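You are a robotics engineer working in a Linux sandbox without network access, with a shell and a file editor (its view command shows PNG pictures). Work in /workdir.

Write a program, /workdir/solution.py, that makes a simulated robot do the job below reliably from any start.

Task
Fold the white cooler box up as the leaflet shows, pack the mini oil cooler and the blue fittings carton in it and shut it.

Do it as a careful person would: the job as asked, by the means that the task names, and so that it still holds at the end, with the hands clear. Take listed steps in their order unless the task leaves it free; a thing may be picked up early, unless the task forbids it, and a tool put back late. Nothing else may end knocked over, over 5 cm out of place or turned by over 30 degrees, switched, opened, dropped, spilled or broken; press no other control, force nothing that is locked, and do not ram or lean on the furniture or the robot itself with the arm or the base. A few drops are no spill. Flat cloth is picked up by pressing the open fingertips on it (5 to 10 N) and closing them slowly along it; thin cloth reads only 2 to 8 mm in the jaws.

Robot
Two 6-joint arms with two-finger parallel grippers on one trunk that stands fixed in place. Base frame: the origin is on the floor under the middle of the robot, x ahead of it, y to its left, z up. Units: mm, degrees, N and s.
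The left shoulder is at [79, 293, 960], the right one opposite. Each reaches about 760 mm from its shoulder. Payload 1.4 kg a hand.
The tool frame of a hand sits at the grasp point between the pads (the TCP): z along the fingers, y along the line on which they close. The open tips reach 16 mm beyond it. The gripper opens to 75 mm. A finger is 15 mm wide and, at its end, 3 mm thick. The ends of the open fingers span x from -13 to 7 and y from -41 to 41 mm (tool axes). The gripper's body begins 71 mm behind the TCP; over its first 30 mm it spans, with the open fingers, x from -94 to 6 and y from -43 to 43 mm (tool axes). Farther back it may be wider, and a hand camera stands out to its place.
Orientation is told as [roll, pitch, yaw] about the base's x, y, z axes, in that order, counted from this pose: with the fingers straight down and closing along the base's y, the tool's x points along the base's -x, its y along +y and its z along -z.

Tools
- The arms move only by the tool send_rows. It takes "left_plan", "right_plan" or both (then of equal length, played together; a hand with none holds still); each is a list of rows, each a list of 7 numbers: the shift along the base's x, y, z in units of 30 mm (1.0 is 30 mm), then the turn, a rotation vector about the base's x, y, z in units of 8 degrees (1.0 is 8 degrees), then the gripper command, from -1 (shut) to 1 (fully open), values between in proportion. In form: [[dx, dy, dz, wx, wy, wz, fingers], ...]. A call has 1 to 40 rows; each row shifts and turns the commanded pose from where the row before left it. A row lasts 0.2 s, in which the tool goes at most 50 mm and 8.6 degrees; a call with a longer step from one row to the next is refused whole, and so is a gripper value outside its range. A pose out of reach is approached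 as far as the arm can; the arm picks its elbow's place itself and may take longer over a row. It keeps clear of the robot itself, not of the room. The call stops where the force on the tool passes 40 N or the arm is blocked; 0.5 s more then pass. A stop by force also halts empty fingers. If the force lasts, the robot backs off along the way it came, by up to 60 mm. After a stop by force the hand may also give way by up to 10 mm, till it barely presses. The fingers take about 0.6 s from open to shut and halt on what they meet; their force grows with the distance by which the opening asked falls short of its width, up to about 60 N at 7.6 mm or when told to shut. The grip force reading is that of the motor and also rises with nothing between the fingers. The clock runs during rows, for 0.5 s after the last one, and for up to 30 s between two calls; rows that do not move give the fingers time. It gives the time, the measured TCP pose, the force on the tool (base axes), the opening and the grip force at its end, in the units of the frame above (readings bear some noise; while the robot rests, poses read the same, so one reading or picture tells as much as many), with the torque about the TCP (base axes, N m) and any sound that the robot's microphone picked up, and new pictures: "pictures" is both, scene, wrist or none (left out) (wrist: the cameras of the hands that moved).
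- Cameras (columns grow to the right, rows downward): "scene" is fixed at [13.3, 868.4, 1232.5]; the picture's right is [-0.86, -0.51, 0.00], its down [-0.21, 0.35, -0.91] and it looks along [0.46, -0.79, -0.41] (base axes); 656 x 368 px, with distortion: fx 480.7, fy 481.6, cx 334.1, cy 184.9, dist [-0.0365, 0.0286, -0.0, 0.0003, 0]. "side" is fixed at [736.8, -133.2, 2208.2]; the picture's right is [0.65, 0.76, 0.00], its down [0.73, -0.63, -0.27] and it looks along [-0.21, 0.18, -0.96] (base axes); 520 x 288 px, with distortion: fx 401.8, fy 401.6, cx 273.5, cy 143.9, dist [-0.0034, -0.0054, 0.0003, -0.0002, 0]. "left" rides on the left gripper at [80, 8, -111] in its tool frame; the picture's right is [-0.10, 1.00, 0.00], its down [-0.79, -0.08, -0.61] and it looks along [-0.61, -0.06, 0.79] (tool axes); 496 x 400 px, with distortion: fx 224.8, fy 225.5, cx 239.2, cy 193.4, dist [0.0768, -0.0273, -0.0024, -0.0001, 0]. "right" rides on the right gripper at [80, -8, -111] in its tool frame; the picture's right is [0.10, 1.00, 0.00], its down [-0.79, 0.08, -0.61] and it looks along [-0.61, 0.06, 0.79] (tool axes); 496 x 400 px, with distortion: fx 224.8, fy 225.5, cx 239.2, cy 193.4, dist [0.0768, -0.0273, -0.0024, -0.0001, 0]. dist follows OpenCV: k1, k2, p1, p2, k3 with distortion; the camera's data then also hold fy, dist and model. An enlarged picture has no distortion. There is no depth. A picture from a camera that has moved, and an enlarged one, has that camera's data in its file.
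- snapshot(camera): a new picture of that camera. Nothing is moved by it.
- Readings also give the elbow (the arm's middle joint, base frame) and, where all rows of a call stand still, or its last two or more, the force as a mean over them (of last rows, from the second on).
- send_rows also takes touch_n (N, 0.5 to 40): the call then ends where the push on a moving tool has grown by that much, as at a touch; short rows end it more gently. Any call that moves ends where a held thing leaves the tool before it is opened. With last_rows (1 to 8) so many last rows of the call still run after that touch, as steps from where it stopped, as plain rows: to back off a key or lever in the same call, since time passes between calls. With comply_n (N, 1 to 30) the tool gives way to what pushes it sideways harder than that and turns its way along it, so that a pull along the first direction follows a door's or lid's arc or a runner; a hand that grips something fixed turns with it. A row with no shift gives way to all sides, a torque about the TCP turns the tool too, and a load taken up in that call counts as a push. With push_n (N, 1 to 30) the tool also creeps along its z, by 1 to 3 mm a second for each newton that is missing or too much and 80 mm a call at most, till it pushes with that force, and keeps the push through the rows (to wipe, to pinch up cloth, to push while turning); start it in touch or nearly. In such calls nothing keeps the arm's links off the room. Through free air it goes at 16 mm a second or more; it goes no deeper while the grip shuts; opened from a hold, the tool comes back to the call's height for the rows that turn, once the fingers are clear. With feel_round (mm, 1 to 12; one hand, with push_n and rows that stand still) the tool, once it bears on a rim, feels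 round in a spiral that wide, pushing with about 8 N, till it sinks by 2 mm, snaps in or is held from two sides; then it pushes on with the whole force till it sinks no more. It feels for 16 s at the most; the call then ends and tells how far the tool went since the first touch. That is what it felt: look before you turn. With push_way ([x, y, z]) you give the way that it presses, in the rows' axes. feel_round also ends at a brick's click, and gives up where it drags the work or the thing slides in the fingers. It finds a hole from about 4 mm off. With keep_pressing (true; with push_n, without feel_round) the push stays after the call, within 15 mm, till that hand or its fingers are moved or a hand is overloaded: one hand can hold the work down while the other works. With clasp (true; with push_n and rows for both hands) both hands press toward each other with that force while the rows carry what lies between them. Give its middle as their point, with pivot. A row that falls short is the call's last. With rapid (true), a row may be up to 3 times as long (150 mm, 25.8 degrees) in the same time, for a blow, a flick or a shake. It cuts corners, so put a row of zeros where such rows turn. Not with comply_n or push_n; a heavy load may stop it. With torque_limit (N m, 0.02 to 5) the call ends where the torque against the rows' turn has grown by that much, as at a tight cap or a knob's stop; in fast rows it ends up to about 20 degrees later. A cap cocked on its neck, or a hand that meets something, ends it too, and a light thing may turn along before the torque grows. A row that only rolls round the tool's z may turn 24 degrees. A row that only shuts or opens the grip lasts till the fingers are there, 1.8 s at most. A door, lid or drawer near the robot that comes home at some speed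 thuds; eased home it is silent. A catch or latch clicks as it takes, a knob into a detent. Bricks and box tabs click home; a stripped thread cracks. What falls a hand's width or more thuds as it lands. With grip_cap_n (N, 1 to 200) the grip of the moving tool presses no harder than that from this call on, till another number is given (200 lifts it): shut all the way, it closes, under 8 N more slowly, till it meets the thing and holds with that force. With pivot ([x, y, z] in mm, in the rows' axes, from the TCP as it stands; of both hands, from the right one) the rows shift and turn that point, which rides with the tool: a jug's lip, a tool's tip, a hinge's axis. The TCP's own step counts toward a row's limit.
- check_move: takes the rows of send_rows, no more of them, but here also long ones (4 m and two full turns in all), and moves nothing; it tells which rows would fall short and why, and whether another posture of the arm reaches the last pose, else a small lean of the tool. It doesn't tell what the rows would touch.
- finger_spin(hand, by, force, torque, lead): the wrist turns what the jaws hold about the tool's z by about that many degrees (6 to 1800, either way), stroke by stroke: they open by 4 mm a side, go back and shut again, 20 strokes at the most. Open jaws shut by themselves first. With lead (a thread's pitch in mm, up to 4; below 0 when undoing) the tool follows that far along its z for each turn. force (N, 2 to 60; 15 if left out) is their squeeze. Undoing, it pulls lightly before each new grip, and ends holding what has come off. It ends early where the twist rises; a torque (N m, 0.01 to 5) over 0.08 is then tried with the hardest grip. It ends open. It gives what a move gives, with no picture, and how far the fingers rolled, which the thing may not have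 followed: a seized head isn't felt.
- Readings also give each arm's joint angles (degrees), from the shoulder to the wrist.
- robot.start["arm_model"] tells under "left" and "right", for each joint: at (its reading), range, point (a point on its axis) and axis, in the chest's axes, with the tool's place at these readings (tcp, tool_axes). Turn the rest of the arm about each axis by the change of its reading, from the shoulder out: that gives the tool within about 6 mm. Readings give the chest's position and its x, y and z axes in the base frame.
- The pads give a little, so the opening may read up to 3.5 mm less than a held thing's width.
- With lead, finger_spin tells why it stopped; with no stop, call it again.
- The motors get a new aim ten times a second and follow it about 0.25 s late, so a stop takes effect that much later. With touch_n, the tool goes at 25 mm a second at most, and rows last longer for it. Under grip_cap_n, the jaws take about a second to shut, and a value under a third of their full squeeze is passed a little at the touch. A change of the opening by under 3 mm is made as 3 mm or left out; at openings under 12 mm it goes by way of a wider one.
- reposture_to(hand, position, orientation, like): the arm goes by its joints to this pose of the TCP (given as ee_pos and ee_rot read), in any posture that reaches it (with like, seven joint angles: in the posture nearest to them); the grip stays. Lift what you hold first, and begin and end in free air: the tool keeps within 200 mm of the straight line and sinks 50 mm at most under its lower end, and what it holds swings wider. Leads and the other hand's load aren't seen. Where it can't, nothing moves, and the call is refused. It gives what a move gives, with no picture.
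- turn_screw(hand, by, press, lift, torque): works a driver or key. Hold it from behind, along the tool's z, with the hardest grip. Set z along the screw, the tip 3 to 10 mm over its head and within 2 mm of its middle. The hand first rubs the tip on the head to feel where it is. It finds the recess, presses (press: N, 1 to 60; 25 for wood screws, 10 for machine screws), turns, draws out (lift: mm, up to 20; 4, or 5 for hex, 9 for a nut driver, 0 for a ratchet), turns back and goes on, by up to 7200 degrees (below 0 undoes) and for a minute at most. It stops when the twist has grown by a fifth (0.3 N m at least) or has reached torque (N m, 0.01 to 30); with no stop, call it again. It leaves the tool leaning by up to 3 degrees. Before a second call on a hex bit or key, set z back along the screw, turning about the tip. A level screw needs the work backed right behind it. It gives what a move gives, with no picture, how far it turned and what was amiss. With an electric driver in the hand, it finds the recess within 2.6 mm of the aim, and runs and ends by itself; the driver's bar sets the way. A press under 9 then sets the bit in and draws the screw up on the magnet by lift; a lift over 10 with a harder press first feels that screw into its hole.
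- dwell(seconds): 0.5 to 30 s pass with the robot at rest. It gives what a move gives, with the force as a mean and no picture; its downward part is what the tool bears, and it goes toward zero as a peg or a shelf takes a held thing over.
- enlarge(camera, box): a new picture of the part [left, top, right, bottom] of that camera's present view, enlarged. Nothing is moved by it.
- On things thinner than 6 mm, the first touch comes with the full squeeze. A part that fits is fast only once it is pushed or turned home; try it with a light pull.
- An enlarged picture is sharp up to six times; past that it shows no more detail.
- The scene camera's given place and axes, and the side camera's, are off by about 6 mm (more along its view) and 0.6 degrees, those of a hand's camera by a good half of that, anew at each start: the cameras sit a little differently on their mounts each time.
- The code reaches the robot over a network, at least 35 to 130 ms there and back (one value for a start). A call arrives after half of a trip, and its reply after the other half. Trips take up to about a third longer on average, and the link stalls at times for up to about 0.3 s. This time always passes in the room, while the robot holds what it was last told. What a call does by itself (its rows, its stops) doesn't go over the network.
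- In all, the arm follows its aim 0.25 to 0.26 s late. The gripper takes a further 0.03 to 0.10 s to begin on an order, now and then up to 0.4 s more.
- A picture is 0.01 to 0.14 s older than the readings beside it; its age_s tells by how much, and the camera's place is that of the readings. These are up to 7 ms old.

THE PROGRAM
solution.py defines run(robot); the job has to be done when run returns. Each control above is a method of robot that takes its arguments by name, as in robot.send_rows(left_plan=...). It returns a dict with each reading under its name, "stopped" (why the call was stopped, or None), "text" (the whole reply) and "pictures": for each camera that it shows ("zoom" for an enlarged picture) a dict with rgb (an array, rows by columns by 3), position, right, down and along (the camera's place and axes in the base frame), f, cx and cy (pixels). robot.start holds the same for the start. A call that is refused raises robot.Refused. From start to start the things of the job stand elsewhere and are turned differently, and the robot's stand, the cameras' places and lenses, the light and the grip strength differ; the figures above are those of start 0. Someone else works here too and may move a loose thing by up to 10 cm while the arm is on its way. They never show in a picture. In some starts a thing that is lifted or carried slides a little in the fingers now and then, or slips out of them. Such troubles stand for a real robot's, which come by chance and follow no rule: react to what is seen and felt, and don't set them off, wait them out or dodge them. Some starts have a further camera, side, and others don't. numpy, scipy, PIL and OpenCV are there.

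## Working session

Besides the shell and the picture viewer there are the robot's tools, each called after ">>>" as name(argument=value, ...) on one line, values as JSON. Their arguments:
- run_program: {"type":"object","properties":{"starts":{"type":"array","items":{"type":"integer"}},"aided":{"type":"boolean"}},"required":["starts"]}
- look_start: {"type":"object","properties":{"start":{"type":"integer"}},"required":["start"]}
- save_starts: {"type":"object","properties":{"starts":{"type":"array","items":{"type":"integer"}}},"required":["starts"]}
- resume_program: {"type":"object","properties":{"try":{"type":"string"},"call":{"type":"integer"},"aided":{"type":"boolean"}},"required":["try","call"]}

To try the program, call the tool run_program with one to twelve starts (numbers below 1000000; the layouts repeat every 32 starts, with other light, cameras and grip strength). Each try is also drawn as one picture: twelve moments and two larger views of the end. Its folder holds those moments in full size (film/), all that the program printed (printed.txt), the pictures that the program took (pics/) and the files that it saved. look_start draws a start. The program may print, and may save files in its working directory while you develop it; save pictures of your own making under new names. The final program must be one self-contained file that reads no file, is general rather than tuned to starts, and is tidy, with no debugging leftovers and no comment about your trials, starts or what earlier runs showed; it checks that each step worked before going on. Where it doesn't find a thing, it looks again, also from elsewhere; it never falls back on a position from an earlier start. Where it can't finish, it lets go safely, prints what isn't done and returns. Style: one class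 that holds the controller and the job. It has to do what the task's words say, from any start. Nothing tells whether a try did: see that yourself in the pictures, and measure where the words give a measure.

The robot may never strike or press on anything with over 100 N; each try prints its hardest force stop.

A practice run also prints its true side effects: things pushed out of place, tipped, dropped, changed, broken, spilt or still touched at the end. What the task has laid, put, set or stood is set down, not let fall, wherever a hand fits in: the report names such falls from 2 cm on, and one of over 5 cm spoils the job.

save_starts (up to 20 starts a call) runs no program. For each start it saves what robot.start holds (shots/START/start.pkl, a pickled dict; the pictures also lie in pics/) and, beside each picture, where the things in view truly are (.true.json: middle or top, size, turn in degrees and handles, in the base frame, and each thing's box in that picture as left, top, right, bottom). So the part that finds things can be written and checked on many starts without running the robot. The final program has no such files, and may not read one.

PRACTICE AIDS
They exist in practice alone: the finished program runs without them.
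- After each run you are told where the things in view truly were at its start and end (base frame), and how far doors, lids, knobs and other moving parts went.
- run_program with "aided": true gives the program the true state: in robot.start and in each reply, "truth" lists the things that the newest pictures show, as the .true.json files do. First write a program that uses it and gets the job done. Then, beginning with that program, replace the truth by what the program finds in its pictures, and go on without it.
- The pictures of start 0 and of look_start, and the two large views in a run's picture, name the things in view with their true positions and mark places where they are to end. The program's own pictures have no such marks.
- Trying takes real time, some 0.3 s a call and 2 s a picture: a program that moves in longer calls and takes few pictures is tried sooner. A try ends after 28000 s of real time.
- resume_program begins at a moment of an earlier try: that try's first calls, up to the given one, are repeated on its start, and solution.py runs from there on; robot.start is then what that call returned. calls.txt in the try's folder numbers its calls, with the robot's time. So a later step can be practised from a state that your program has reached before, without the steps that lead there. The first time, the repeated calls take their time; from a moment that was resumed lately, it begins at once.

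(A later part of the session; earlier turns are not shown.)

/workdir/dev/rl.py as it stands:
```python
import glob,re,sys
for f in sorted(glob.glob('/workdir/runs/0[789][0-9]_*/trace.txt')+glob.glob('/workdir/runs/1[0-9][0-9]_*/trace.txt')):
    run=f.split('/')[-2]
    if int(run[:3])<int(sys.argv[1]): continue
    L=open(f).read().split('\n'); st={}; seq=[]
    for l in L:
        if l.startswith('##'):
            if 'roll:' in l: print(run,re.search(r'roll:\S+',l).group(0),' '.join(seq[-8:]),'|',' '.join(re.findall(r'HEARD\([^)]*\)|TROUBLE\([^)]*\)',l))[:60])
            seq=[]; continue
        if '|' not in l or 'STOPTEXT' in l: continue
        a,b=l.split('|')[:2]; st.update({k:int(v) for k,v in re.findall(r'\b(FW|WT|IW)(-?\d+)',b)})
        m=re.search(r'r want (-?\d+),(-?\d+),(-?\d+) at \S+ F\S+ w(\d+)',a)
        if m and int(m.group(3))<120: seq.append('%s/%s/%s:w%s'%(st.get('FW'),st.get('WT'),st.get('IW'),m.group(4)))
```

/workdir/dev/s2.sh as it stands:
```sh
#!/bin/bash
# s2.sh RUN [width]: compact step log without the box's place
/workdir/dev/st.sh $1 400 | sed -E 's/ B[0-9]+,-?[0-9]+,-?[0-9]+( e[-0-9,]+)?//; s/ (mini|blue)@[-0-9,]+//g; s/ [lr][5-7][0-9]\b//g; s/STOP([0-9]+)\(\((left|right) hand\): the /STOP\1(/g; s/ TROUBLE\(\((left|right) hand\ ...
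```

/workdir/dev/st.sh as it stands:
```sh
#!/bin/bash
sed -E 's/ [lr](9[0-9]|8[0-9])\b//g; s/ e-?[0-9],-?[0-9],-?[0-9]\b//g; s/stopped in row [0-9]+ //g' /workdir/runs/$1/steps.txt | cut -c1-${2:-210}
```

>>> run_program(starts=[11,5,7,15], aided=true)

```text
start 11: the program ran to its end; ended at 1016 s after 664 calls; force stops 0; side effects: none; picture: runs/084_start11/film.png
truly, at the start (base frame, mm): white cooler box middle [401.0, 101.0, 741.0], turned -122.0 degrees; mini oil cooler middle [316.0, -157.0, 753.0], turned 82.0 degrees; white cooler box inside top [403.0, 100.0, 743.0], turned -122.0 degrees; blue fittings carton middle [491.0, -129.0, 753.0], turned -38.0 degrees; white cooler box front wall middle [321.0, 150.0, 741.0], turned to -0.0 degrees (shut 90.0, open 0.0); white cooler box wall top middle [299.0, 164.0, 741.0], turned to -0.0 degrees (shut 90.0, open 0.0); white cooler box inner wall middle [277.0, 177.0, 741.0], turned to -0.0 degrees (shut 90.0, open 0.0); white cooler box left front ear middle [379.0, 249.0, 741.0], turned to -0.0 degrees (shut 90.0, open 0.0); white cooler box left side middle [461.0, 198.0, 741.0], turned to 0.0 degrees (shut 90.0, open 0.0); white cooler box right front ear middle [259.0, 54.0, 741.0], turned to -0.0 degrees (shut 90.0, open 0.0); white cooler box right back ear middle [422.0, -45.0, 741.0], turned to 0.0 degrees (shut 90.0, open 0.0); white cooler box right side middle [342.0, 4.0, 741.0], turned to 0.0 degrees (shut 90.0, open 0.0); white cooler box back wall middle [482.0, 51.0, 741.0], turned to -0.0 degrees (shut 90.0, open 0.0); white cooler box right lid wing middle [505.0, -85.0, 741.0], turned to 0.0 degrees (shut 90.0, open 0.0); white cooler box left back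 ear middle [541.0, 149.0, 741.0], turned to 0.0 degrees (shut 90.0, open 0.0); white cooler box lid middle [558.0, 5.0, 741.0], turned to -0.0 degrees (shut 90.0, open 0.0)
truly, at the end (base frame, mm): white cooler box middle [396.0, 23.0, 741.0], turned 12.0 degrees; mini oil cooler middle [392.0, 48.0, 756.0], turned 10.0 degrees; white cooler box inside top [396.0, 24.0, 743.0], turned 12.0 degrees; blue fittings carton middle [385.0, -7.0, 756.0], turned 11.0 degrees; white cooler box left back ear middle [317.0, 76.0, 764.0], turned to 89.4 degrees (shut 90.0, open 0.0); white cooler box left front ear middle [348.0, -57.0, 764.0], turned to 89.6 degrees (shut 90.0, open 0.0); white cooler box back wall middle [381.0, 94.0, 764.0], turned to 87.4 degrees (shut 90.0, open 0.0); white cooler box wall top middle [410.0, -44.0, 786.0], turned to 93.8 degrees (shut 90.0, open 0.0); white cooler box lid middle [395.0, 30.0, 783.0], turned to 95.4 degrees (shut 90.0, open 0.0); white cooler box front wall middle [411.0, -48.0, 764.0], turned to 89.4 degrees (shut 90.0, open 0.0); white cooler box inner wall middle [409.0, -41.0, 764.0], turned to 85.3 degrees (shut 90.0, open 0.0); white cooler box right back ear middle [447.0, 103.0, 764.0], turned to 89.4 degrees (shut 90.0, open 0.0); white cooler box lid flap middle [408.0, -36.0, 762.0], turned to 84.1 degrees (shut 90.0, open 0.0); white cooler box left lid wing middle [310.0, 10.0, 766.0], turned to 89.9 degrees (shut 90.0, open 0.0); white cooler box left side middle [306.0, 4.0, 764.0], turned to 89.8 degrees (shut 90.0, open 0.0); white cooler box right front ear middle [472.0, -31.0, 764.0], turned to 89.6 degrees (shut 90.0, open 0.0)
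truly, parts that move: white cooler box front wall turns from 90 (shut) to 0 (open) degrees: -0 at the start, -0.3 to 90.6 on the way, 89.4 at the end; white cooler box wall top turns from 90 (shut) to 0 (open) degrees: -0 at the start, -0 to 97.8 on the way, 93.8 at the end; white cooler box inner wall turns from 90 (shut) to 0 (open) degrees: -0 at the start, -0 to 110.7 on the way, 85.3 at the end; white cooler box left front ear turns from 90 (shut) to 0 (open) degrees: -0 at the start, -72.9 to 150.8 on the way, 89.6 at the end; white cooler box left side turns from 90 (shut) to 0 (open) degrees: 0 at the start, 0 to 160.9 on the way, 89.8 at the end; white cooler box right front ear turns from 90 (shut) to 0 (open) degrees: -0 at the start, -26.3 to 151.8 on the way, 89.6 at the end; white cooler box right back ear turns from 90 (shut) to 0 (open) degrees: 0 at the start, -26.9 to 151.3 on the way, 89.4 at the end; white cooler box right side turns from 90 (shut) to 0 (open) degrees: 0 at the start, 0 to 147.2 on the way, 89.8 at the end
 UNFINISHED Unfinished('keep the lid down') t1008 real 1569

start 5: the program ran to its end; ended at 1093 s after 693 calls; force stops 1, the hardest at 40 N; side effects: none; picture: runs/084_start5/film.png
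truly, at the start (base frame, mm): white cooler box middle [435.0, 35.0, 741.0], turned 21.0 degrees; mini oil cooler middle [445.0, -208.0, 753.0], turned 168.0 degrees; white cooler box inside top [435.0, 37.0, 743.0], turned 21.0 degrees; blue fittings carton middle [324.0, -217.0, 753.0], turned -93.0 degrees; white cooler box left back ear middle [296.0, 83.0, 741.0], turned to 0.0 degrees (shut 90.0, open 0.0); white cooler box back wall middle [402.0, 124.0, 741.0], turned to -0.0 degrees (shut 90.0, open 0.0); white cooler box left lid wing middle [273.0, 173.0, 741.0], turned to 0.0 degrees (shut 90.0, open 0.0); white cooler box left side middle [329.0, -5.0, 741.0], turned to 0.0 degrees (shut 90.0, open 0.0); white cooler box lid middle [371.0, 207.0, 741.0], turned to 0.0 degrees (shut 90.0, open 0.0); white cooler box lid flap middle [341.0, 286.0, 741.0], turned to 0.0 degrees (shut 90.0, open 0.0); white cooler box left front ear middle [363.0, -95.0, 741.0], turned to -0.0 degrees (shut 90.0, open 0.0); white cooler box right back ear middle [509.0, 163.0, 741.0], turned to 0.0 degrees (shut 90.0, open 0.0); white cooler box right lid wing middle [467.0, 246.0, 741.0], turned to 0.0 degrees (shut 90.0, open 0.0); white cooler box front wall middle [469.0, -53.0, 741.0], turned to -0.0 degrees (shut 90.0, open 0.0); white cooler box right side middle [542.0, 76.0, 741.0], turned to 0.0 degrees (shut 90.0, open 0.0); white cooler box wall top middle [478.0, -77.0, 741.0], turned to -0.0 degrees (shut 90.0, open 0.0)
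truly, at the end (base frame, mm): white cooler box middle [412.0, 9.0, 741.0], turned 11.0 degrees; mini oil cooler middle [405.0, 38.0, 756.0], turned -169.0 degrees; white cooler box inside top [412.0, 11.0, 743.0], turned 11.0 degrees; blue fittings carton middle [400.0, -18.0, 756.0], turned 11.0 degrees; white cooler box left back ear middle [335.0, 65.0, 764.0], turned to 89.4 degrees (shut 90.0, open 0.0); white cooler box left front ear middle [363.0, -69.0, 764.0], turned to 89.6 degrees (shut 90.0, open 0.0); white cooler box back wall middle [399.0, 81.0, 764.0], turned to 87.4 degrees (shut 90.0, open 0.0); white cooler box wall top middle [425.0, -58.0, 787.0], turned to 89.7 degrees (shut 90.0, open 0.0); white cooler box lid middle [411.0, 16.0, 783.0], turned to 95.2 degrees (shut 90.0, open 0.0); white cooler box front wall middle [425.0, -61.0, 764.0], turned to 89.4 degrees (shut 90.0, open 0.0); white cooler box inner wall middle [424.0, -54.0, 764.0], turned to 89.4 degrees (shut 90.0, open 0.0); white cooler box lid flap middle [423.0, -50.0, 762.0], turned to 84.3 degrees (shut 90.0, open 0.0); white cooler box left side middle [322.0, -7.0, 764.0], turned to 89.7 degrees (shut 90.0, open 0.0); white cooler box left lid wing middle [325.0, -2.0, 766.0], turned to 88.6 degrees (shut 90.0, open 0.0); white cooler box right front ear middle [487.0, -46.0, 764.0], turned to 89.6 degrees (shut 90.0, open 0.0); white cooler box right side middle [502.0, 26.0, 764.0], turned to 89.7 degrees (shut 90.0, open 0.0)
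truly, parts that move: white cooler box left back ear turns from 90 (shut) to 0 (open) degrees: 0 at the start, -25.4 to 152 on the way, 89.4 at the end; white cooler box back wall turns from 90 (shut) to 0 (open) degrees: -0 at the start, -0.6 to 90.6 on the way, 87.4 at the end; white cooler box left lid wing turns from 90 (shut) to 0 (open) degrees: 0 at the start, 0 to 153.5 on the way, 88.6 at the end; white cooler box left side turns from 90 (shut) to 0 (open) degrees: 0 at the start, 0 to 146.8 on the way, 89.7 at the end; white cooler box lid turns from 90 (shut) to 0 (open) degrees: 0 at the start, -0.3 to 95.2 on the way, 95.2 at the end; white cooler box lid flap turns from 90 (shut) to 0 (open) degrees: 0 at the start, 0 to 100.6 on the way, 84.3 at the end; white cooler box left front ear turns from 90 (shut) to 0 (open) degrees: -0 at the start, -24.9 to 151.6 on the way, 89.6 at the end; white cooler box right back ear turns from 90 (shut) to 0 (open) degrees: 0 at the start, -16.5 to 146.9 on the way, 89.4 at the end
 UNFINISHED Unfinished('keep the lid down') t1085 real 1663

start 7: the program ran to its end; ended at 914 s after 626 calls; force stops 0; side effects: none; picture: runs/084_start7/film.png
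truly, at the start (base frame, mm): white cooler box middle [361.0, 72.0, 741.0], turned -53.0 degrees; mini oil cooler middle [518.0, -102.0, 753.0], turned 15.0 degrees; white cooler box inside top [362.0, 73.0, 743.0], turned -53.0 degrees; blue fittings carton middle [274.0, -141.0, 753.0], turned 8.0 degrees; white cooler box left back ear middle [368.0, 219.0, 741.0], turned to 0.0 degrees (shut 90.0, open 0.0); white cooler box left side middle [293.0, 163.0, 741.0], turned to 0.0 degrees (shut 90.0, open 0.0); white cooler box back wall middle [437.0, 128.0, 741.0], turned to -0.0 degrees (shut 90.0, open 0.0); white cooler box left lid wing middle [448.0, 266.0, 741.0], turned to 0.0 degrees (shut 90.0, open 0.0); white cooler box lid middle [508.0, 181.0, 741.0], turned to 0.0 degrees (shut 90.0, open 0.0); white cooler box left front ear middle [215.0, 105.0, 741.0], turned to -0.0 degrees (shut 90.0, open 0.0); white cooler box front wall middle [285.0, 15.0, 741.0], turned to -0.0 degrees (shut 90.0, open 0.0); white cooler box wall top middle [265.0, 0.0, 741.0], turned to -0.0 degrees (shut 90.0, open 0.0); white cooler box right back ear middle [504.0, 36.0, 741.0], turned to 0.0 degrees (shut 90.0, open 0.0); white cooler box right side middle [429.0, -20.0, 741.0], turned to 0.0 degrees (shut 90.0, open 0.0); white cooler box inner wall middle [244.0, -15.0, 741.0], turned to 0.0 degrees (shut 90.0, open 0.0); white cooler box right lid wing middle [572.0, 100.0, 741.0], turned to 0.0 degrees (shut 90.0, open 0.0)
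truly, at the end (base frame, mm): white cooler box middle [399.0, 45.0, 741.0], turned 9.0 degrees; mini oil cooler middle [396.0, 71.0, 756.0], turned 9.0 degrees; white cooler box inside top [399.0, 47.0, 743.0], turned 9.0 degrees; blue fittings carton middle [388.0, 17.0, 756.0], turned 9.0 degrees; white cooler box left back ear middle [323.0, 102.0, 764.0], turned to 89.4 degrees (shut 90.0, open 0.0); white cooler box back wall middle [388.0, 117.0, 764.0], turned to 87.4 degrees (shut 90.0, open 0.0); white cooler box lid middle [398.0, 52.0, 783.0], turned to 95.4 degrees (shut 90.0, open 0.0); white cooler box left lid wing middle [314.0, 37.0, 766.0], turned to 94.1 degrees (shut 90.0, open 0.0); white cooler box left side middle [309.0, 31.0, 764.0], turned to 89.8 degrees (shut 90.0, open 0.0); white cooler box right back ear middle [454.0, 123.0, 764.0], turned to 89.4 degrees (shut 90.0, open 0.0); white cooler box left front ear middle [348.0, -32.0, 764.0], turned to 89.6 degrees (shut 90.0, open 0.0); white cooler box wall top middle [410.0, -22.0, 786.0], turned to 93.5 degrees (shut 90.0, open 0.0); white cooler box front wall middle [410.0, -26.0, 764.0], turned to 89.4 degrees (shut 90.0, open 0.0); white cooler box inner wall middle [409.0, -19.0, 764.0], turned to 85.6 degrees (shut 90.0, open 0.0); white cooler box right lid wing middle [483.0, 64.0, 766.0], turned to 92.7 degrees (shut 90.0, open 0.0); white cooler box lid flap middle [409.0, -14.0, 762.0], turned to 84.1 degrees (shut 90.0, open 0.0)
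truly, parts that move: white cooler box left back ear turns from 90 (shut) to 0 (open) degrees: 0 at the start, -26.6 to 151.9 on the way, 89.4 at the end; white cooler box left side turns from 90 (shut) to 0 (open) degrees: 0 at the start, 0 to 147.1 on the way, 89.8 at the end; white cooler box back wall turns from 90 (shut) to 0 (open) degrees: -0 at the start, -1.7 to 90.6 on the way, 87.4 at the end; white cooler box left lid wing turns from 90 (shut) to 0 (open) degrees: 0 at the start, -0.1 to 160.9 on the way, 94.1 at the end; white cooler box lid turns from 90 (shut) to 0 (open) degrees: 0 at the start, -0.1 to 95.5 on the way, 95.4 at the end; white cooler box left front ear turns from 90 (shut) to 0 (open) degrees: -0 at the start, -26.1 to 151.7 on the way, 89.6 at the end; white cooler box front wall turns from 90 (shut) to 0 (open) degrees: -0 at the start, -0.2 to 90.7 on the way, 89.4 at the end; white cooler box wall top turns from 90 (shut) to 0 (open) degrees: -0 at the start, -0 to 98.5 on the way, 93.5 at the end
 DONE t906 real 1384

start 15: the program ran to its end; ended at 970 s after 652 calls; force stops 0; side effects: none; picture: runs/084_start15/film.png
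truly, at the start (base frame, mm): white cooler box middle [382.0, 125.0, 741.0], turned -98.0 degrees; mini oil cooler middle [443.0, -175.0, 753.0], turned -5.0 degrees; white cooler box inside top [383.0, 125.0, 743.0], turned -98.0 degrees; blue fittings carton middle [327.0, -108.0, 753.0], turned -174.0 degrees; white cooler box front wall middle [288.0, 138.0, 741.0], turned to -0.0 degrees (shut 90.0, open 0.0); white cooler box wall top middle [263.0, 142.0, 741.0], turned to -0.0 degrees (shut 90.0, open 0.0); white cooler box inner wall middle [237.0, 146.0, 741.0], turned to 0.0 degrees (shut 90.0, open 0.0); white cooler box left front ear middle [302.0, 252.0, 741.0], turned to -0.0 degrees (shut 90.0, open 0.0); white cooler box right front ear middle [269.0, 26.0, 741.0], turned to -0.0 degrees (shut 90.0, open 0.0); white cooler box left side middle [398.0, 238.0, 741.0], turned to 0.0 degrees (shut 90.0, open 0.0); white cooler box right side middle [365.0, 12.0, 741.0], turned to 0.0 degrees (shut 90.0, open 0.0); white cooler box back wall middle [475.0, 111.0, 741.0], turned to -0.0 degrees (shut 90.0, open 0.0); white cooler box left back ear middle [491.0, 224.0, 741.0], turned to 0.0 degrees (shut 90.0, open 0.0); white cooler box right back ear middle [458.0, -1.0, 741.0], turned to 0.0 degrees (shut 90.0, open 0.0); white cooler box lid middle [563.0, 98.0, 741.0], turned to -0.0 degrees (shut 90.0, open 0.0); white cooler box left lid wing middle [581.0, 201.0, 741.0], turned to 0.0 degrees (shut 90.0, open 0.0)
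truly, at the end (base frame, mm): white cooler box middle [420.0, 45.0, 741.0], turned 10.0 degrees; mini oil cooler middle [414.0, 70.0, 756.0], turned 9.0 degrees; white cooler box inside top [419.0, 47.0, 743.0], turned 10.0 degrees; blue fittings carton middle [408.0, 17.0, 756.0], turned -172.0 degrees; white cooler box left back ear middle [343.0, 101.0, 764.0], turned to 89.5 degrees (shut 90.0, open 0.0); white cooler box back wall middle [407.0, 117.0, 764.0], turned to 87.4 degrees (shut 90.0, open 0.0); white cooler box lid middle [418.0, 52.0, 783.0], turned to 95.4 degrees (shut 90.0, open 0.0); white cooler box left lid wing middle [334.0, 36.0, 766.0], turned to 93.4 degrees (shut 90.0, open 0.0); white cooler box left side middle [329.0, 30.0, 764.0], turned to 89.7 degrees (shut 90.0, open 0.0); white cooler box left front ear middle [369.0, -33.0, 764.0], turned to 89.6 degrees (shut 90.0, open 0.0); white cooler box right back ear middle [473.0, 124.0, 764.0], turned to 89.5 degrees (shut 90.0, open 0.0); white cooler box wall top middle [431.0, -22.0, 787.0], turned to 89.2 degrees (shut 90.0, open 0.0); white cooler box front wall middle [432.0, -26.0, 764.0], turned to 89.3 degrees (shut 90.0, open 0.0); white cooler box inner wall middle [431.0, -19.0, 764.0], turned to 89.9 degrees (shut 90.0, open 0.0); white cooler box lid flap middle [430.0, -14.0, 762.0], turned to 84.2 degrees (shut 90.0, open 0.0); white cooler box right lid wing middle [504.0, 65.0, 766.0], turned to 90.4 degrees (shut 90.0, open 0.0)
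truly, parts that move: white cooler box front wall turns from 90 (shut) to 0 (open) degrees: -0 at the start, -0.6 to 90.6 on the way, 89.3 at the end; white cooler box wall top turns from 90 (shut) to 0 (open) degrees: -0 at the start, -0 to 98 on the way, 89.2 at the end; white cooler box inner wall turns from 90 (shut) to 0 (open) degrees: 0 at the start, 0 to 110.1 on the way, 89.9 at the end; white cooler box left front ear turns from 90 (shut) to 0 (open) degrees: -0 at the start, -15.8 to 152.1 on the way, 89.6 at the end; white cooler box right front ear turns from 90 (shut) to 0 (open) degrees: -0 at the start, -26.7 to 150.8 on the way, 89.6 at the end; white cooler box left side turns from 90 (shut) to 0 (open) degrees: 0 at the start, 0 to 143.4 on the way, 89.7 at the end; white cooler box right side turns from 90 (shut) to 0 (open) degrees: 0 at the start, -0.1 to 147.3 on the way, 89.7 at the end; white cooler box back wall turns from 90 (shut) to 0 (open) degrees: -0 at the start, -0.7 to 90.6 on the way, 87.4 at the end
 DONE t962 real 1488
```

```bash
cd /workdir; for n in 11 5; do echo == $n; bash dev/s2.sh 084_start$n 190 ; done
```

```text
== 11
 ffl1 ffr1 edges 235,-265 [16 t14]
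 >380,215,-105 >375,90,-102 >375,90,-102 shiftblu:R(0,-1,0,24) [35 t43]
 slid to 375,90,-102 [44 t54]
 nipLS:L(0,0,-1,50) LS26-0 [59 t76]
 turnLS:L(0,12,-1,15) LF-39+28? LS94-0 LB-39+28? [76 t124]
 >380,215,-105 carry:L(LS,20,0,-1) LF-38+28? [88 t142]
 nipRS:L(0,0,1,50) LF-38+27? RS26-0 [103 t164]
 turnRS:L(0,-22,1,15) LF-38+27? RF-12+1? RB-13+2? RS88+2 [118 t212]
 >352,35,9 shiftmin:R(0,-1,0,24) r0! r0! LF-38+27? [135 t237]
 carry:R(RS,20,15,-1) LF-38+27? [146 t258]
 earRF:R(0,1,0,152) RF88-0 [168 t301]
 earLF:R(12,1,0,70) LF37+1 LS89-1 [190 t344]
 earLF:R(0,-1,0,152) LF86-0 [208 t380]
 earLB:R(0,-1,28,152) r43! NOTALLOWED earLB:L(0,1,0,70) LB36+0 [233 t431]
 earLB:L(0,-1,0,152) LB87+0 [252 t473]
 earRB:L(0,1,0,152) RB87+1 [270 t509]
 nipWT:R(26,-7,1,42) r47 WT6-3 [285 t531]
 nipWT:R(26,0,1,42) WT13-0 IW5-1 RF84+4 [298 t550]
 hoistWT:R(0,0,1,15,75) FW37+1 RF87-1 [316 t581]
 roll:R(0,0,-1) DECIDE(91,79,100) FW90-0 WT76+3 IW103-3 RS90+1 [351 t624]
 seat:L(0,0,-1) HEARD(click, click) WT95-4 IW84+4 [361 t643]
 shiftmin:R(12,-1,0,24) r28! r28! [381 t666]
 shiftblu:R(0,-1,0,24) r0! r0! [398 t687]
 >528,70,54 carry:L(RS,20,-15,1) [411 t703]
 nipRW:L(0,0,-1,50) RW26-0 [424 t722]
 turnRW:L(0,30,-1,15) RW95-0 [439 t752]
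 nipLW:L(0,0,1,50) LW27+0 [450 t770]
 turnLW:L(0,0,1,28) LW92+0 [464 t798]
 nipTK:L(0,0,-1,34) TK17+1 [479 t820]
 turnTK:L(30,0,-1,28) NOTALLOWED turnTK:L(30,12,-1,28) NOTALLOWED >535,25,53 carry:R(LS,20,0,1) r45 [498 t848]
 turnTK:L(30,-12,-1,28) TK52-2 [513 t868]
 >410,10,10 carry:R(LS,20,0,-1) [525 t887]
 [526 t887]
 liftRW:L(0,0,-1,0.15) BW24+1 [544 t926]
 blue!15 blue!120 [549 t938]
 push:L(0,15,-90,32) l28! tuck:R(0,12,-1) stop:L(0,0,-1) DECIDE(94,84,90) BW87+0 LID95-9 TK84+7 [597 t1008]
 UNFINISHED Unfinished('keep the lid down')
== 5
 ffl1 ffr1 edges 245,-300 [16 t16]
 >355,75,-50 >375,90,-102+via >355,75,-50 slid to 389,45,-15 [25 t36]
 slid to 355,75,-50 [34 t51]
 nipRS:R(48,0,1,50) STOP43(force on the t) RS12+1 [45 t67]
 nipRS:R(48,-7,1,50) RS34-1 [60 t90]
 turnRS:R(0,-12,1,15) RB-6-0 RS86-1 RF-4-7? [76 t136]
 >375,90,-102+via carry:L(RS,20,15,-1) RF-4-7? [91 t158]
 carry:R(RS,20,0,-1) RF-4-7? [102 t176]
 nipLS:L(0,0,-1,50) LS25-0 RF-4-7? [117 t199]
 turnLS:L(0,12,-1,15) LB-12+1? LS88-2 LF-11+0? RF-4-7? [133 t249]
 >352,35,9 carry:R(RS,20,30,-1) RF-4-8? [147 t274]
 earRF:R(0,1,0,152) TROUBLE(things have moved) [152 t282]
 earRF:R(-12,1,0,152) RF87-0 [170 t322]
 earLF:R(-12,-1,28,152) LF87-0 [189 t360]
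 earLB:R(0,-1,0,152) r46! LB88+0 [211 t405]
 earRB:L(0,1,0,152) RB85+0 [230 t443]
 nipWT:R(26,-7,1,42) WT8-2 IW5+1 [242 t464]
 >360,10,8 shiftmin:R(0,-1,0,24) [260 t489]
 shiftblu:R(0,1,180,24) r0! r0! [277 t514]
 carry:L(LS,20,0,1) [289 t529]
 nipWT:R(26,0,1,42) IW14-7 [300 t549]
 hoistWT:R(0,0,1,15,75) FW39+1 IW14-6 [318 t581]
 roll:R(0,0,-1) DECIDE(54,56,56) r23 FW52+4 WT53-5 IW62+1 [362 t653]
 roll:R(20,0,-1) r33! DECIDE(91,79,100) FW90+0 WT75+4 IW104-4 [390 t704]
 seat:L(0,0,-1) HEARD(click, click) WT90+1 IW89-1 [401 t723]
 shiftmin:R(0,-1,0,24) r0! r0! [417 t745]
 shiftblu:R(0,-1,0,24) r29! r21! [434 t766]
 >530,0,50 carry:L(RS,20,-30,1) [448 t786]
 nipRW:L(0,0,-1,50) l48 RW26-0 [463 t807]
 turnRW:L(0,12,-1,28) RW96+0 [479 t838]
 nipLW:L(0,0,1,50) LW26+0 [492 t858]
 turnLW:L(-20,0,1,28) LW91+0 [508 t890]
 nipTK:L(0,0,1,34) [519 t910]
 nipTK:L(0,0,-1,34) TK17+1 [533 t936]
 turnTK:L(30,-12,-1,15) TK52-2 [550 t961]
 >410,10,10 carry:L(LS,-25,-30,1) [560 t979]
 [561 t979]
 liftTK:L(0,15,-1,0.72) BW27-0 TK46+8 [582 t1017]
 [584 t1017]
 push:L(0,0,-90,32) tuck:R(0,12,-1) stop:L(0,0,-1) DECIDE(94,84,90) BW87+1 LID95-9 TK84+7 RB89-5 [625 t1085]
 UNFINISHED Unfinished('keep the lid down')
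```

```bash
cd /workdir; for n in 7 15; do echo == $n; bash dev/s2.sh 084_start$n 190 | grep -v "^ *\(nip\|turn\)[RL][SW]:[^ ]* [A-Z0-9+? -]*\[" ; done; python3 dev/rl.py 84 | cut -c1-200
```

```text
== 7
 ffl1 ffr0 ffr1 edges 200,-205 [18 t16]
 >355,75,-50 >365,150,-90 >365,150,-90 slid to 365,150,-90 [27 t36]
 >380,215,-105 carry:L(LS,20,0,-1) [67 t119]
 >352,35,9 shiftmin:R(24,-1,0,24) r0! [120 t220]
 shiftblu:R(0,-1,0,24) TROUBLE(the blue fittings carton is not in the f) blue!15 [130 t236]
 shiftblu:R(12,-1,0,24) [145 t255]
 carry:R(RS,20,30,-1) [160 t274]
 earRF:R(0,1,0,152) RF85+0 [180 t310]
 earLF:R(0,-1,28,152) LF88-0 [200 t348]
 earLB:R(0,-1,0,152) LB88+1 [221 t390]
 earRB:L(0,1,0,152) RB86+0 [242 t430]
 nipWT:R(26,-7,1,42) WT5+2 IW9-2 [255 t451]
 hoistWT:R(22,-30,1,15,75) FW31+0 WT8+1 [275 t483]
 roll:R(0,0,-1) DECIDE(90,79,100) FW90-0 WT76+2 RS90+1 IW102-2 RF90+0 [308 t524]
 seat:L(0,0,-1) HEARD(click, click) WT94-3 IW85+3 [318 t541]
 shiftmin:R(24,-1,0,24) r0! r0! STOP329(held thing left) r0! [333 t559]
 shiftmin:R(24,-1,0,24) r0! r0! [353 t583]
 shiftblu:R(0,-1,0,24) [370 t604]
 >528,70,54 carry:L(RS,20,-15,1) [385 t623]
 nipTK:L(0,0,-1,34) TK16-17 [452 t740]
 nipTK:L(30,0,1,42) TK33-4 [466 t765]
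 turnTK:L(0,-12,-1,28) TK53-2 [483 t790]
 >410,50,10 carry:L(LS,0,-15,1) [496 t808]
 [497 t808]
 liftTK:L(0,0,-1,0.72) BW27-1 TK46+5 [517 t840]
 [519 t840]
 push:L(0,0,-90,32) tuck:R(0,12,-1) stop:L(0,0,-1) DECIDE(88,94,86) BW87+0 LID95-1 RB89-4 TK84+2 [564 t906]
 DONE
== 15
 ffl1 ffr1 r0! edges 190,-250 [16 t16]
 >380,215,-105 >365,150,-90 >365,150,-90 slid to 365,150,-90 [25 t34]
 nipLS:L(0,0,-1,50) l30 LS14-1 [38 t56]
 >380,215,-105 carry:L(LS,20,0,-1) LF-4-7? [79 t139]
 >352,35,9 shiftmin:R(0,-1,0,24) LF-4-7? [138 t252]
 shiftblu:R(0,-1,0,24) LF-4-7? [158 t278]
 carry:R(RS,20,30,-1) LF-4-7? [173 t300]
 earRF:R(0,1,0,152) RF87-0 [194 t339]
 earLF:R(0,-1,28,152) LF88-0 [214 t377]
 earLB:R(0,-1,0,152) LB87+0 [233 t415]
 earRB:L(0,1,0,152) l49 RB86+1 [251 t452]
 nipWT:R(26,-7,1,42) IW14-7 [264 t473]
 hoistWT:R(0,0,1,15,75) FW37+2 IW15-6 [284 t504]
 roll:R(20,0,-1) DECIDE(52,53,55) r0! FW52+1 WT52+4 IW62-5 [327 t573]
 roll:R(0,0,-1) DECIDE(90,79,100) FW90+1 WT76+3 IW103-3 [355 t618]
 seat:L(0,0,-1) HEARD(click, click) WT90+2 IW90-2 [368 t636]
 shiftmin:R(12,-1,0,24) r0! r0! [385 t658]
 shiftblu:R(0,-1,0,24) r47 r23! [402 t678]
 >528,70,54 carry:L(RS,20,-15,1) [413 t694]
 nipRW:L(0,0,-1,50) l34 RW25-0 [425 t712]
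 nipTK:L(0,0,-1,42) TK22-2 [484 t816]
 turnTK:L(30,-12,-1,28) NOTALLOWED turnTK:L(30,-22,-1,28) TK52-1 [502 t841]
 >410,50,10 carry:L(LS,-25,-15,1) [516 t860]
 [517 t860]
 liftTK:L(0,15,-1,0.72) BW26-0 TK43+8 [538 t892]
 [540 t892]
 push:L(0,0,-90,32) tuck:R(0,12,-1) stop:L(0,0,-1) DECIDE(88,94,86) BW87+1 RB90-3 LID95-1 TK84+2 [589 t962]
 DONE
084_start11 roll:R(0,0,-1) 88/98/49:w30 88/94/65:w19 90/70/110:w8 90/68/110:w9 90/68/110:w9 90/73/107:w9 90/76/103:w31 90/76/103:w31 | 
084_start15 roll:R(20,0,-1) 90/98/50:w31 89/94/65:w21 90/72/108:w8 90/70/110:w9 90/70/110:w9 90/73/107:w8 90/70/107:w32 52/52/62:w32 | 
084_start15 roll:R(0,0,-1) 88/71/85:w31 88/75/90:w31 90/73/108:w8 90/76/105:w8 90/77/104:w9 90/76/105:w8 90/76/103:w31 90/76/103:w31 | 
084_start5 roll:R(0,0,-1) 90/98/45:w30 89/96/63:w19 90/70/110:w8 90/69/110:w9 90/69/110:w9 90/73/107:w8 90/70/107:w32 52/53/62:w32 | 
084_start5 roll:R(20,0,-1) 88/72/87:w31 88/76/89:w31 90/71/109:w8 90/73/107:w8 90/74/106:w9 90/74/106:w8 90/75/104:w32 90/75/104:w32 | 
084_start7 roll:R(0,0,-1) 91/98/51:w28 89/96/63:w21 90/72/109:w8 90/72/109:w10 90/72/109:w10 90/74/107:w8 90/76/103:w31 90/76/103:w31 | 
```

```bash
cd /workdir; ls; ls dev; wc -l src/*; cat src/h_job.py
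```

```text
dev
pics
runs
shots
solution.py
src
start0
__pycache__
aid.py
base.py
blk.py
build.py
built.py
cal.pkl
ctl.py
dry.py
dry2.py
dv.py
e1.py
e10.py
e2.py
e3.py
e4.py
e5.py
e6.py
e7.py
e8.py
e9.py
ed.py
fmt.py
fold.py
geo.py
goods.py
gr.py
job.py
lay.py
lg.py
m1.png
m2.png
map.py
map2.py
map3.py
map4.py
map5.py
map6.py
map7.py
model.pkl
mont.py
ortho.png
ortho.py
pk.py
rk.py
rl.py
s2.sh
st.sh
t1.py
t2.py
t3.py
t3b.py
t4.py
t5.py
t6.py
t7.py
t8.py
tr.sh
v1.py
v2.py
v3.py
v4.py
v5.py
v6.py
v7.py
v8.py
vw.py
  325 src/a_geo.py
   52 src/b_const.py
   14 src/c_head.py
  185 src/d_see.py
  107 src/e_move.py
   70 src/f_plan.py
  258 src/g_steps.py
  158 src/h_job.py
 1169 total

    # ---- Keeping track

    def look(s,*hands,search=(120,40)):
        """Takes a picture with each of these hands; gives the pictures, each of which tells whether it shows the box."""
        views=[s.picture(hand) for hand in hands]
        for view in views: view.found=s.fit(view,*search)
        return views
    def lookouts(s):
        """Takes the open hands to one lookout after another."""
        for poses in LOOKOUTS:
            with suppress(Trouble): s.rise(); s.goto({h:s.hover(h,Key(poses[h],width=75)) for h in HANDS})
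            yield
    def survey(s):
        """Finds the blank, the goods and the free part of the table."""
        views,unfitted=[],HANDS
        for _ in s.lookouts():
            unfitted=[hand for hand in unfitted if not s.fit_fingers(hand)]
            for hand in HANDS: views+=s.look(hand,search=(120,40) if any(view.found for view in views) else(280,180))
        if not any(view.found for view in views): raise Unfinished('find the blank')
        for view in views: view.eye=s.eye(view,s.state)
        for name in SIZE:
            if not s.spot(name,views,380): raise Unfinished('find the '+name)
        s.chart(views)
    def check(s,*hands,goods=()):
        """Makes sure that the box, or else these goods, are still to be seen near where they were."""
        views=s.look(*hands,search=(0,0) if goods else(120,40))
        if not(all(s.spot(name,views,12) or s.spot(name,views,120) for name in goods) if goods else any(view.found for view in views)):
            s.missing.update(goods); raise Trouble('something is not where it was')
    def review(s):
        """Looks, from the lookouts too if need be, until it is known where things are and how the bent flaps stand."""
        with suppress(Trouble): s.rise()
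        found=False
        if s.outcomes: next(s.lookouts()); s.decide([s.picture(hand) for hand in HANDS],s.outcomes); s.outcomes=[]
        for i,_ in enumerate(itertools.chain([None],s.lookouts())):
            views=s.look(*(h for h in HANDS if i or norm((s.key[h].T-PARK[h])[:2,3])>5)); found|=any(view.found for view in views)
            s.missing={name for name in s.missing if not(s.spot(name,views,15) or s.spot(name,views,380 if i else 120))}
            if found and not s.missing and all(s.folds[name]<0 for name in s.unsure()): return
        if s.missing or not found: raise Unfinished('find the '+(min(s.missing) if found else 'box'))
    def until(s,what,done,step,places=None,tries=8):
        """Repeats a step until what it is for is seen to be done. Where it has no room, the box is brought to another place."""
        for _ in range(tries):
            if done(): return
            try: step()
            except NoRoom:
                if places: s.bring(places); continue
            except Trouble: s.let_go()
            s.review()
        if not done(): raise Unfinished(what)

    # ---- Making room

    def swept(s,*stops):
        """The cells of the chart that the box covers on its way through these poses."""
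        parts=[cloud(s.folds,[name]) for name in PANELS]; poses=[between(a,b,t) for a,b in zip((s.box,*stops),stops) for t in np.linspace(0,1,7)]
        return footprint(*(at(T,part) for T in poses for part in parts))
    def in_the_way(s,name,area): return not s.boxed(name) and(grown(footprint(outline_of(name,s.goods[name])),4)&area).any()
    def route(s,places):
        """The best of these places for the box, the stops on a way there that keeps off the furniture, and the room that this takes."""
        best=(np.inf,)
        for place,detour in itertools.product(places,((0,0,0),(-45,0,0),(-45,-45,0),(0,-45,0))):
            goal=lying(*place); stops=[shift(detour)@between(s.box,goal,.5)]*any(detour)+[goal]; area=s.swept(*stops)
            cost=np.dot(apart(s.box@MIDDLE,goal@MIDDLE),(1,3))+2*norm(detour)+400*s.tried[place]+150*sum(s.in_the_way(name,area) for name in SIZE)
            cost+=5*(grown(area,4)&s.blocked).sum()+50*(area&s.blocked).sum()
            if cost<best[0]: best=(cost,place,stops,area)
        return best
    def clearings(s,name,area):
        """The places for one of the goods off an area of the chart, from the best on: their poses and outlines."""
        free=cv2.distanceTransform((~grown(area,5)&~grown(s.blocked,4)).astype('u1'),cv2.DIST_L2,3)*CELL; places=SPOTS[:,:3,3]
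        outlines=rim(rectangle(*SIZE[name][:2]),25)@SPOTS[:,:3,:3].swapaxes(1,2)+places[:,None]; rows,columns,_=((outlines-CHART[0,0])/CELL).round().astype(int).T
        room=np.minimum(free[rows,columns].min(0),2.5*(outlines[...,:2]-s.edges-5).min((1,2))); reach=(places-SHOULDER['right'])*(1,1,0); way=norm(places-s.goods[name][:3,3])
        cost=.3*np.maximum(norm(reach),450)+.05*abs((reach*SPOTS[:,:3,1]).sum(1))+.05*way-np.minimum(room,40); best=[i for i in cost.argsort() if room[i]>0 and way[i]>30]
        return SPOTS[best],outlines[best]
    def parkings(s,name,area):
        """Some of those clearings that are off the other of the goods and leave one for it too."""
        other,=set(SIZE)-{name}; taken=outline_of(other,s.goods[other])*(1,1,0)+UP*TABLE; left=s.clearings(other,area)[1][:150]
        def suits(outline):
            spare=distances(np.vstack(left),outline).reshape(len(left),-1).min(1).max() if len(left) and s.in_the_way(other,area) else 99
            return min(spare,distances(taken,outline).min())>30
        goals=list(itertools.islice((goal for goal,outline in zip(*s.clearings(name,area)) if suits(outline)),120))
        return goals[::1+len(goals)//30]
    def park(s,name,*areas):
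        """Puts one of the goods down off an area; failing that, makes room for it or brings it to where it is easier to take."""
        other,=set(SIZE)-{name}
        for area in(*areas,s.swept(s.box)):
            goals=s.parkings(name,area); moves=[(name,goal) for goal in goals] or[(other,goal) for goal in s.parkings(other,area) if not s.boxed(other)]
            for move in moves:
                with suppress(NoRoom): return s.shift(*move)
        if not goals: raise NoRoom
        s.drag(name,90*unit((goals[0]-s.goods[name])[:3,3]))
    def advance(s,goal):
        """Takes the box as far towards a goal as one hold allows."""
        flat=s.is_flat(); parts=1+int(np.divide(apart(s.box@MIDDLE,goal@MIDDLE),(170,42)).max()) if flat else 1
        for more in(1,2,4):
            with suppress(NoRoom): return(s.slide if flat else s.carry)(between(s.box,goal,1/parts/more))
        raise NoRoom
    def is_flat(s): return max(s.folds['RS'],s.folds['LS'])<60
    def lies_at(s,goal): return np.less(apart(s.box@MIDDLE,goal@MIDDLE),(24,6) if s.is_flat() else(12,3.5)).all()
    def bring(s,places):
        _,place,stops,area=s.route(places); s.tried[place]+=1
        for name in SIZE: s.until('move the %s aside'%name,lambda:not s.in_the_way(name,area),partial(s.park,name,area))
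        for stop in stops: s.until('move the box',partial(s.lies_at,stop),partial(s.advance,stop),tries=9)

    # ---- The job

    def stand(s,name,least,places):
        s.until('fold the flap '+name,lambda:s.folds[name]>=least,lambda:s.nip(name) if s.folds[name]<15.5 else s.turn(name),places,tries=12)
    def is_in(s,ear):
        """An ear that sticks out over a wall's crease would jam that wall."""
        return ear not in s.unsure() and s.folds[ear]>=84-1.5*s.tried[ear]
    def fold_front(s):
        """The wall top has to give before the inner wall does: only then do the two spring down into the slots."""
        wall,inner=s.folds['FW'],s.folds['WT']+s.folds['IW']
        if wall<75: s.clicks=0
        if wall+inner<min(18,11+3*s.tried['hoist']): s.nip('WT')
        elif wall<30 and inner<50: s.tried['hoist']+=1; s.hoist()
        elif wall>80 and inner>165 and s.seated<2: s.seat()
        else: s.seated=0; s.roll()
    def pack(s,name):
        berth=s.box@BERTH[name]
        try: s.shift(name,berth)
        except NoRoom:
            if s.boxed(name): s.drag(name,(berth-s.goods[name])[:3,3]*(1,1,0))
            else: s.park(name)
    def boxed(s,name): return s.folds['FW']>80 and(abs(at(inv(s.box),s.goods[name][:3,3])[:2])<(90,70)).all()
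    def packed(s,name):
        """Whether one of the goods lies within the walls, with room for the lid's flaps round it."""
        outline=outline_of(name,inv(s.box)@s.goods[name])
        return s.folds['FW']>80 and(abs(outline[:,:2]-(0,3))<(80,56)).all()
    def stow(s,name): s.until('pack the '+name,partial(s.packed,name),partial(s.pack,name))
    def close(s):
        """The goods may have slid to where the lid's wings are to go, so they are looked at first."""
        s.missing.update(SIZE); s.review()
        for name in SIZE:
            try: s.stow(name)
            except Unfinished:
                if not s.boxed(name): raise
        if s.folds['BW']<15: s.lift()
        else: s.shut()
    def is_locked(s): return s.seated>0 and s.clicks>=2 and s.folds['FW']>75
    def lid(s): return s.folds['BW']+s.folds['LID']
    def work(s):
        s.survey()
        for name in sorted(FOR_SIDE,key=lambda name:s.route(FOR_SIDE[name])[0]): s.bring(FOR_SIDE[name]); s.stand(name,78,FOR_SIDE[name])
        s.bring(FOR_FRONT)
        for name in('RF','LF','LB','RB'): s.until('fold the ear '+name,partial(s.is_in,name),partial(s.ear,name),FOR_FRONT,tries=10)
        s.until('lock the front wall',s.is_locked,s.fold_front,FOR_FRONT,tries=12)
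        for name in SIZE: s.stow(name)
        s.bring(FOR_WINGS)
        for name,least in(('RW',87),('LW',87),('TK',42)): s.stand(name,least,FOR_WINGS)
        s.bring(FOR_LID)
        s.until('shut the lid',lambda:s.lid()>150,s.close,FOR_LID)
        if s.lid()<174: raise Unfinished('keep the lid down')
def run(robot):
    job=Job(robot)
    try: job.work()
    except Unfinished as what: job.let_go(); print('Not done: could not',what)
    except robot.Refused as why: job.anchor(*HANDS); job.let_go(); print('Not done: the box is not shut, as a call was refused:',why)
```

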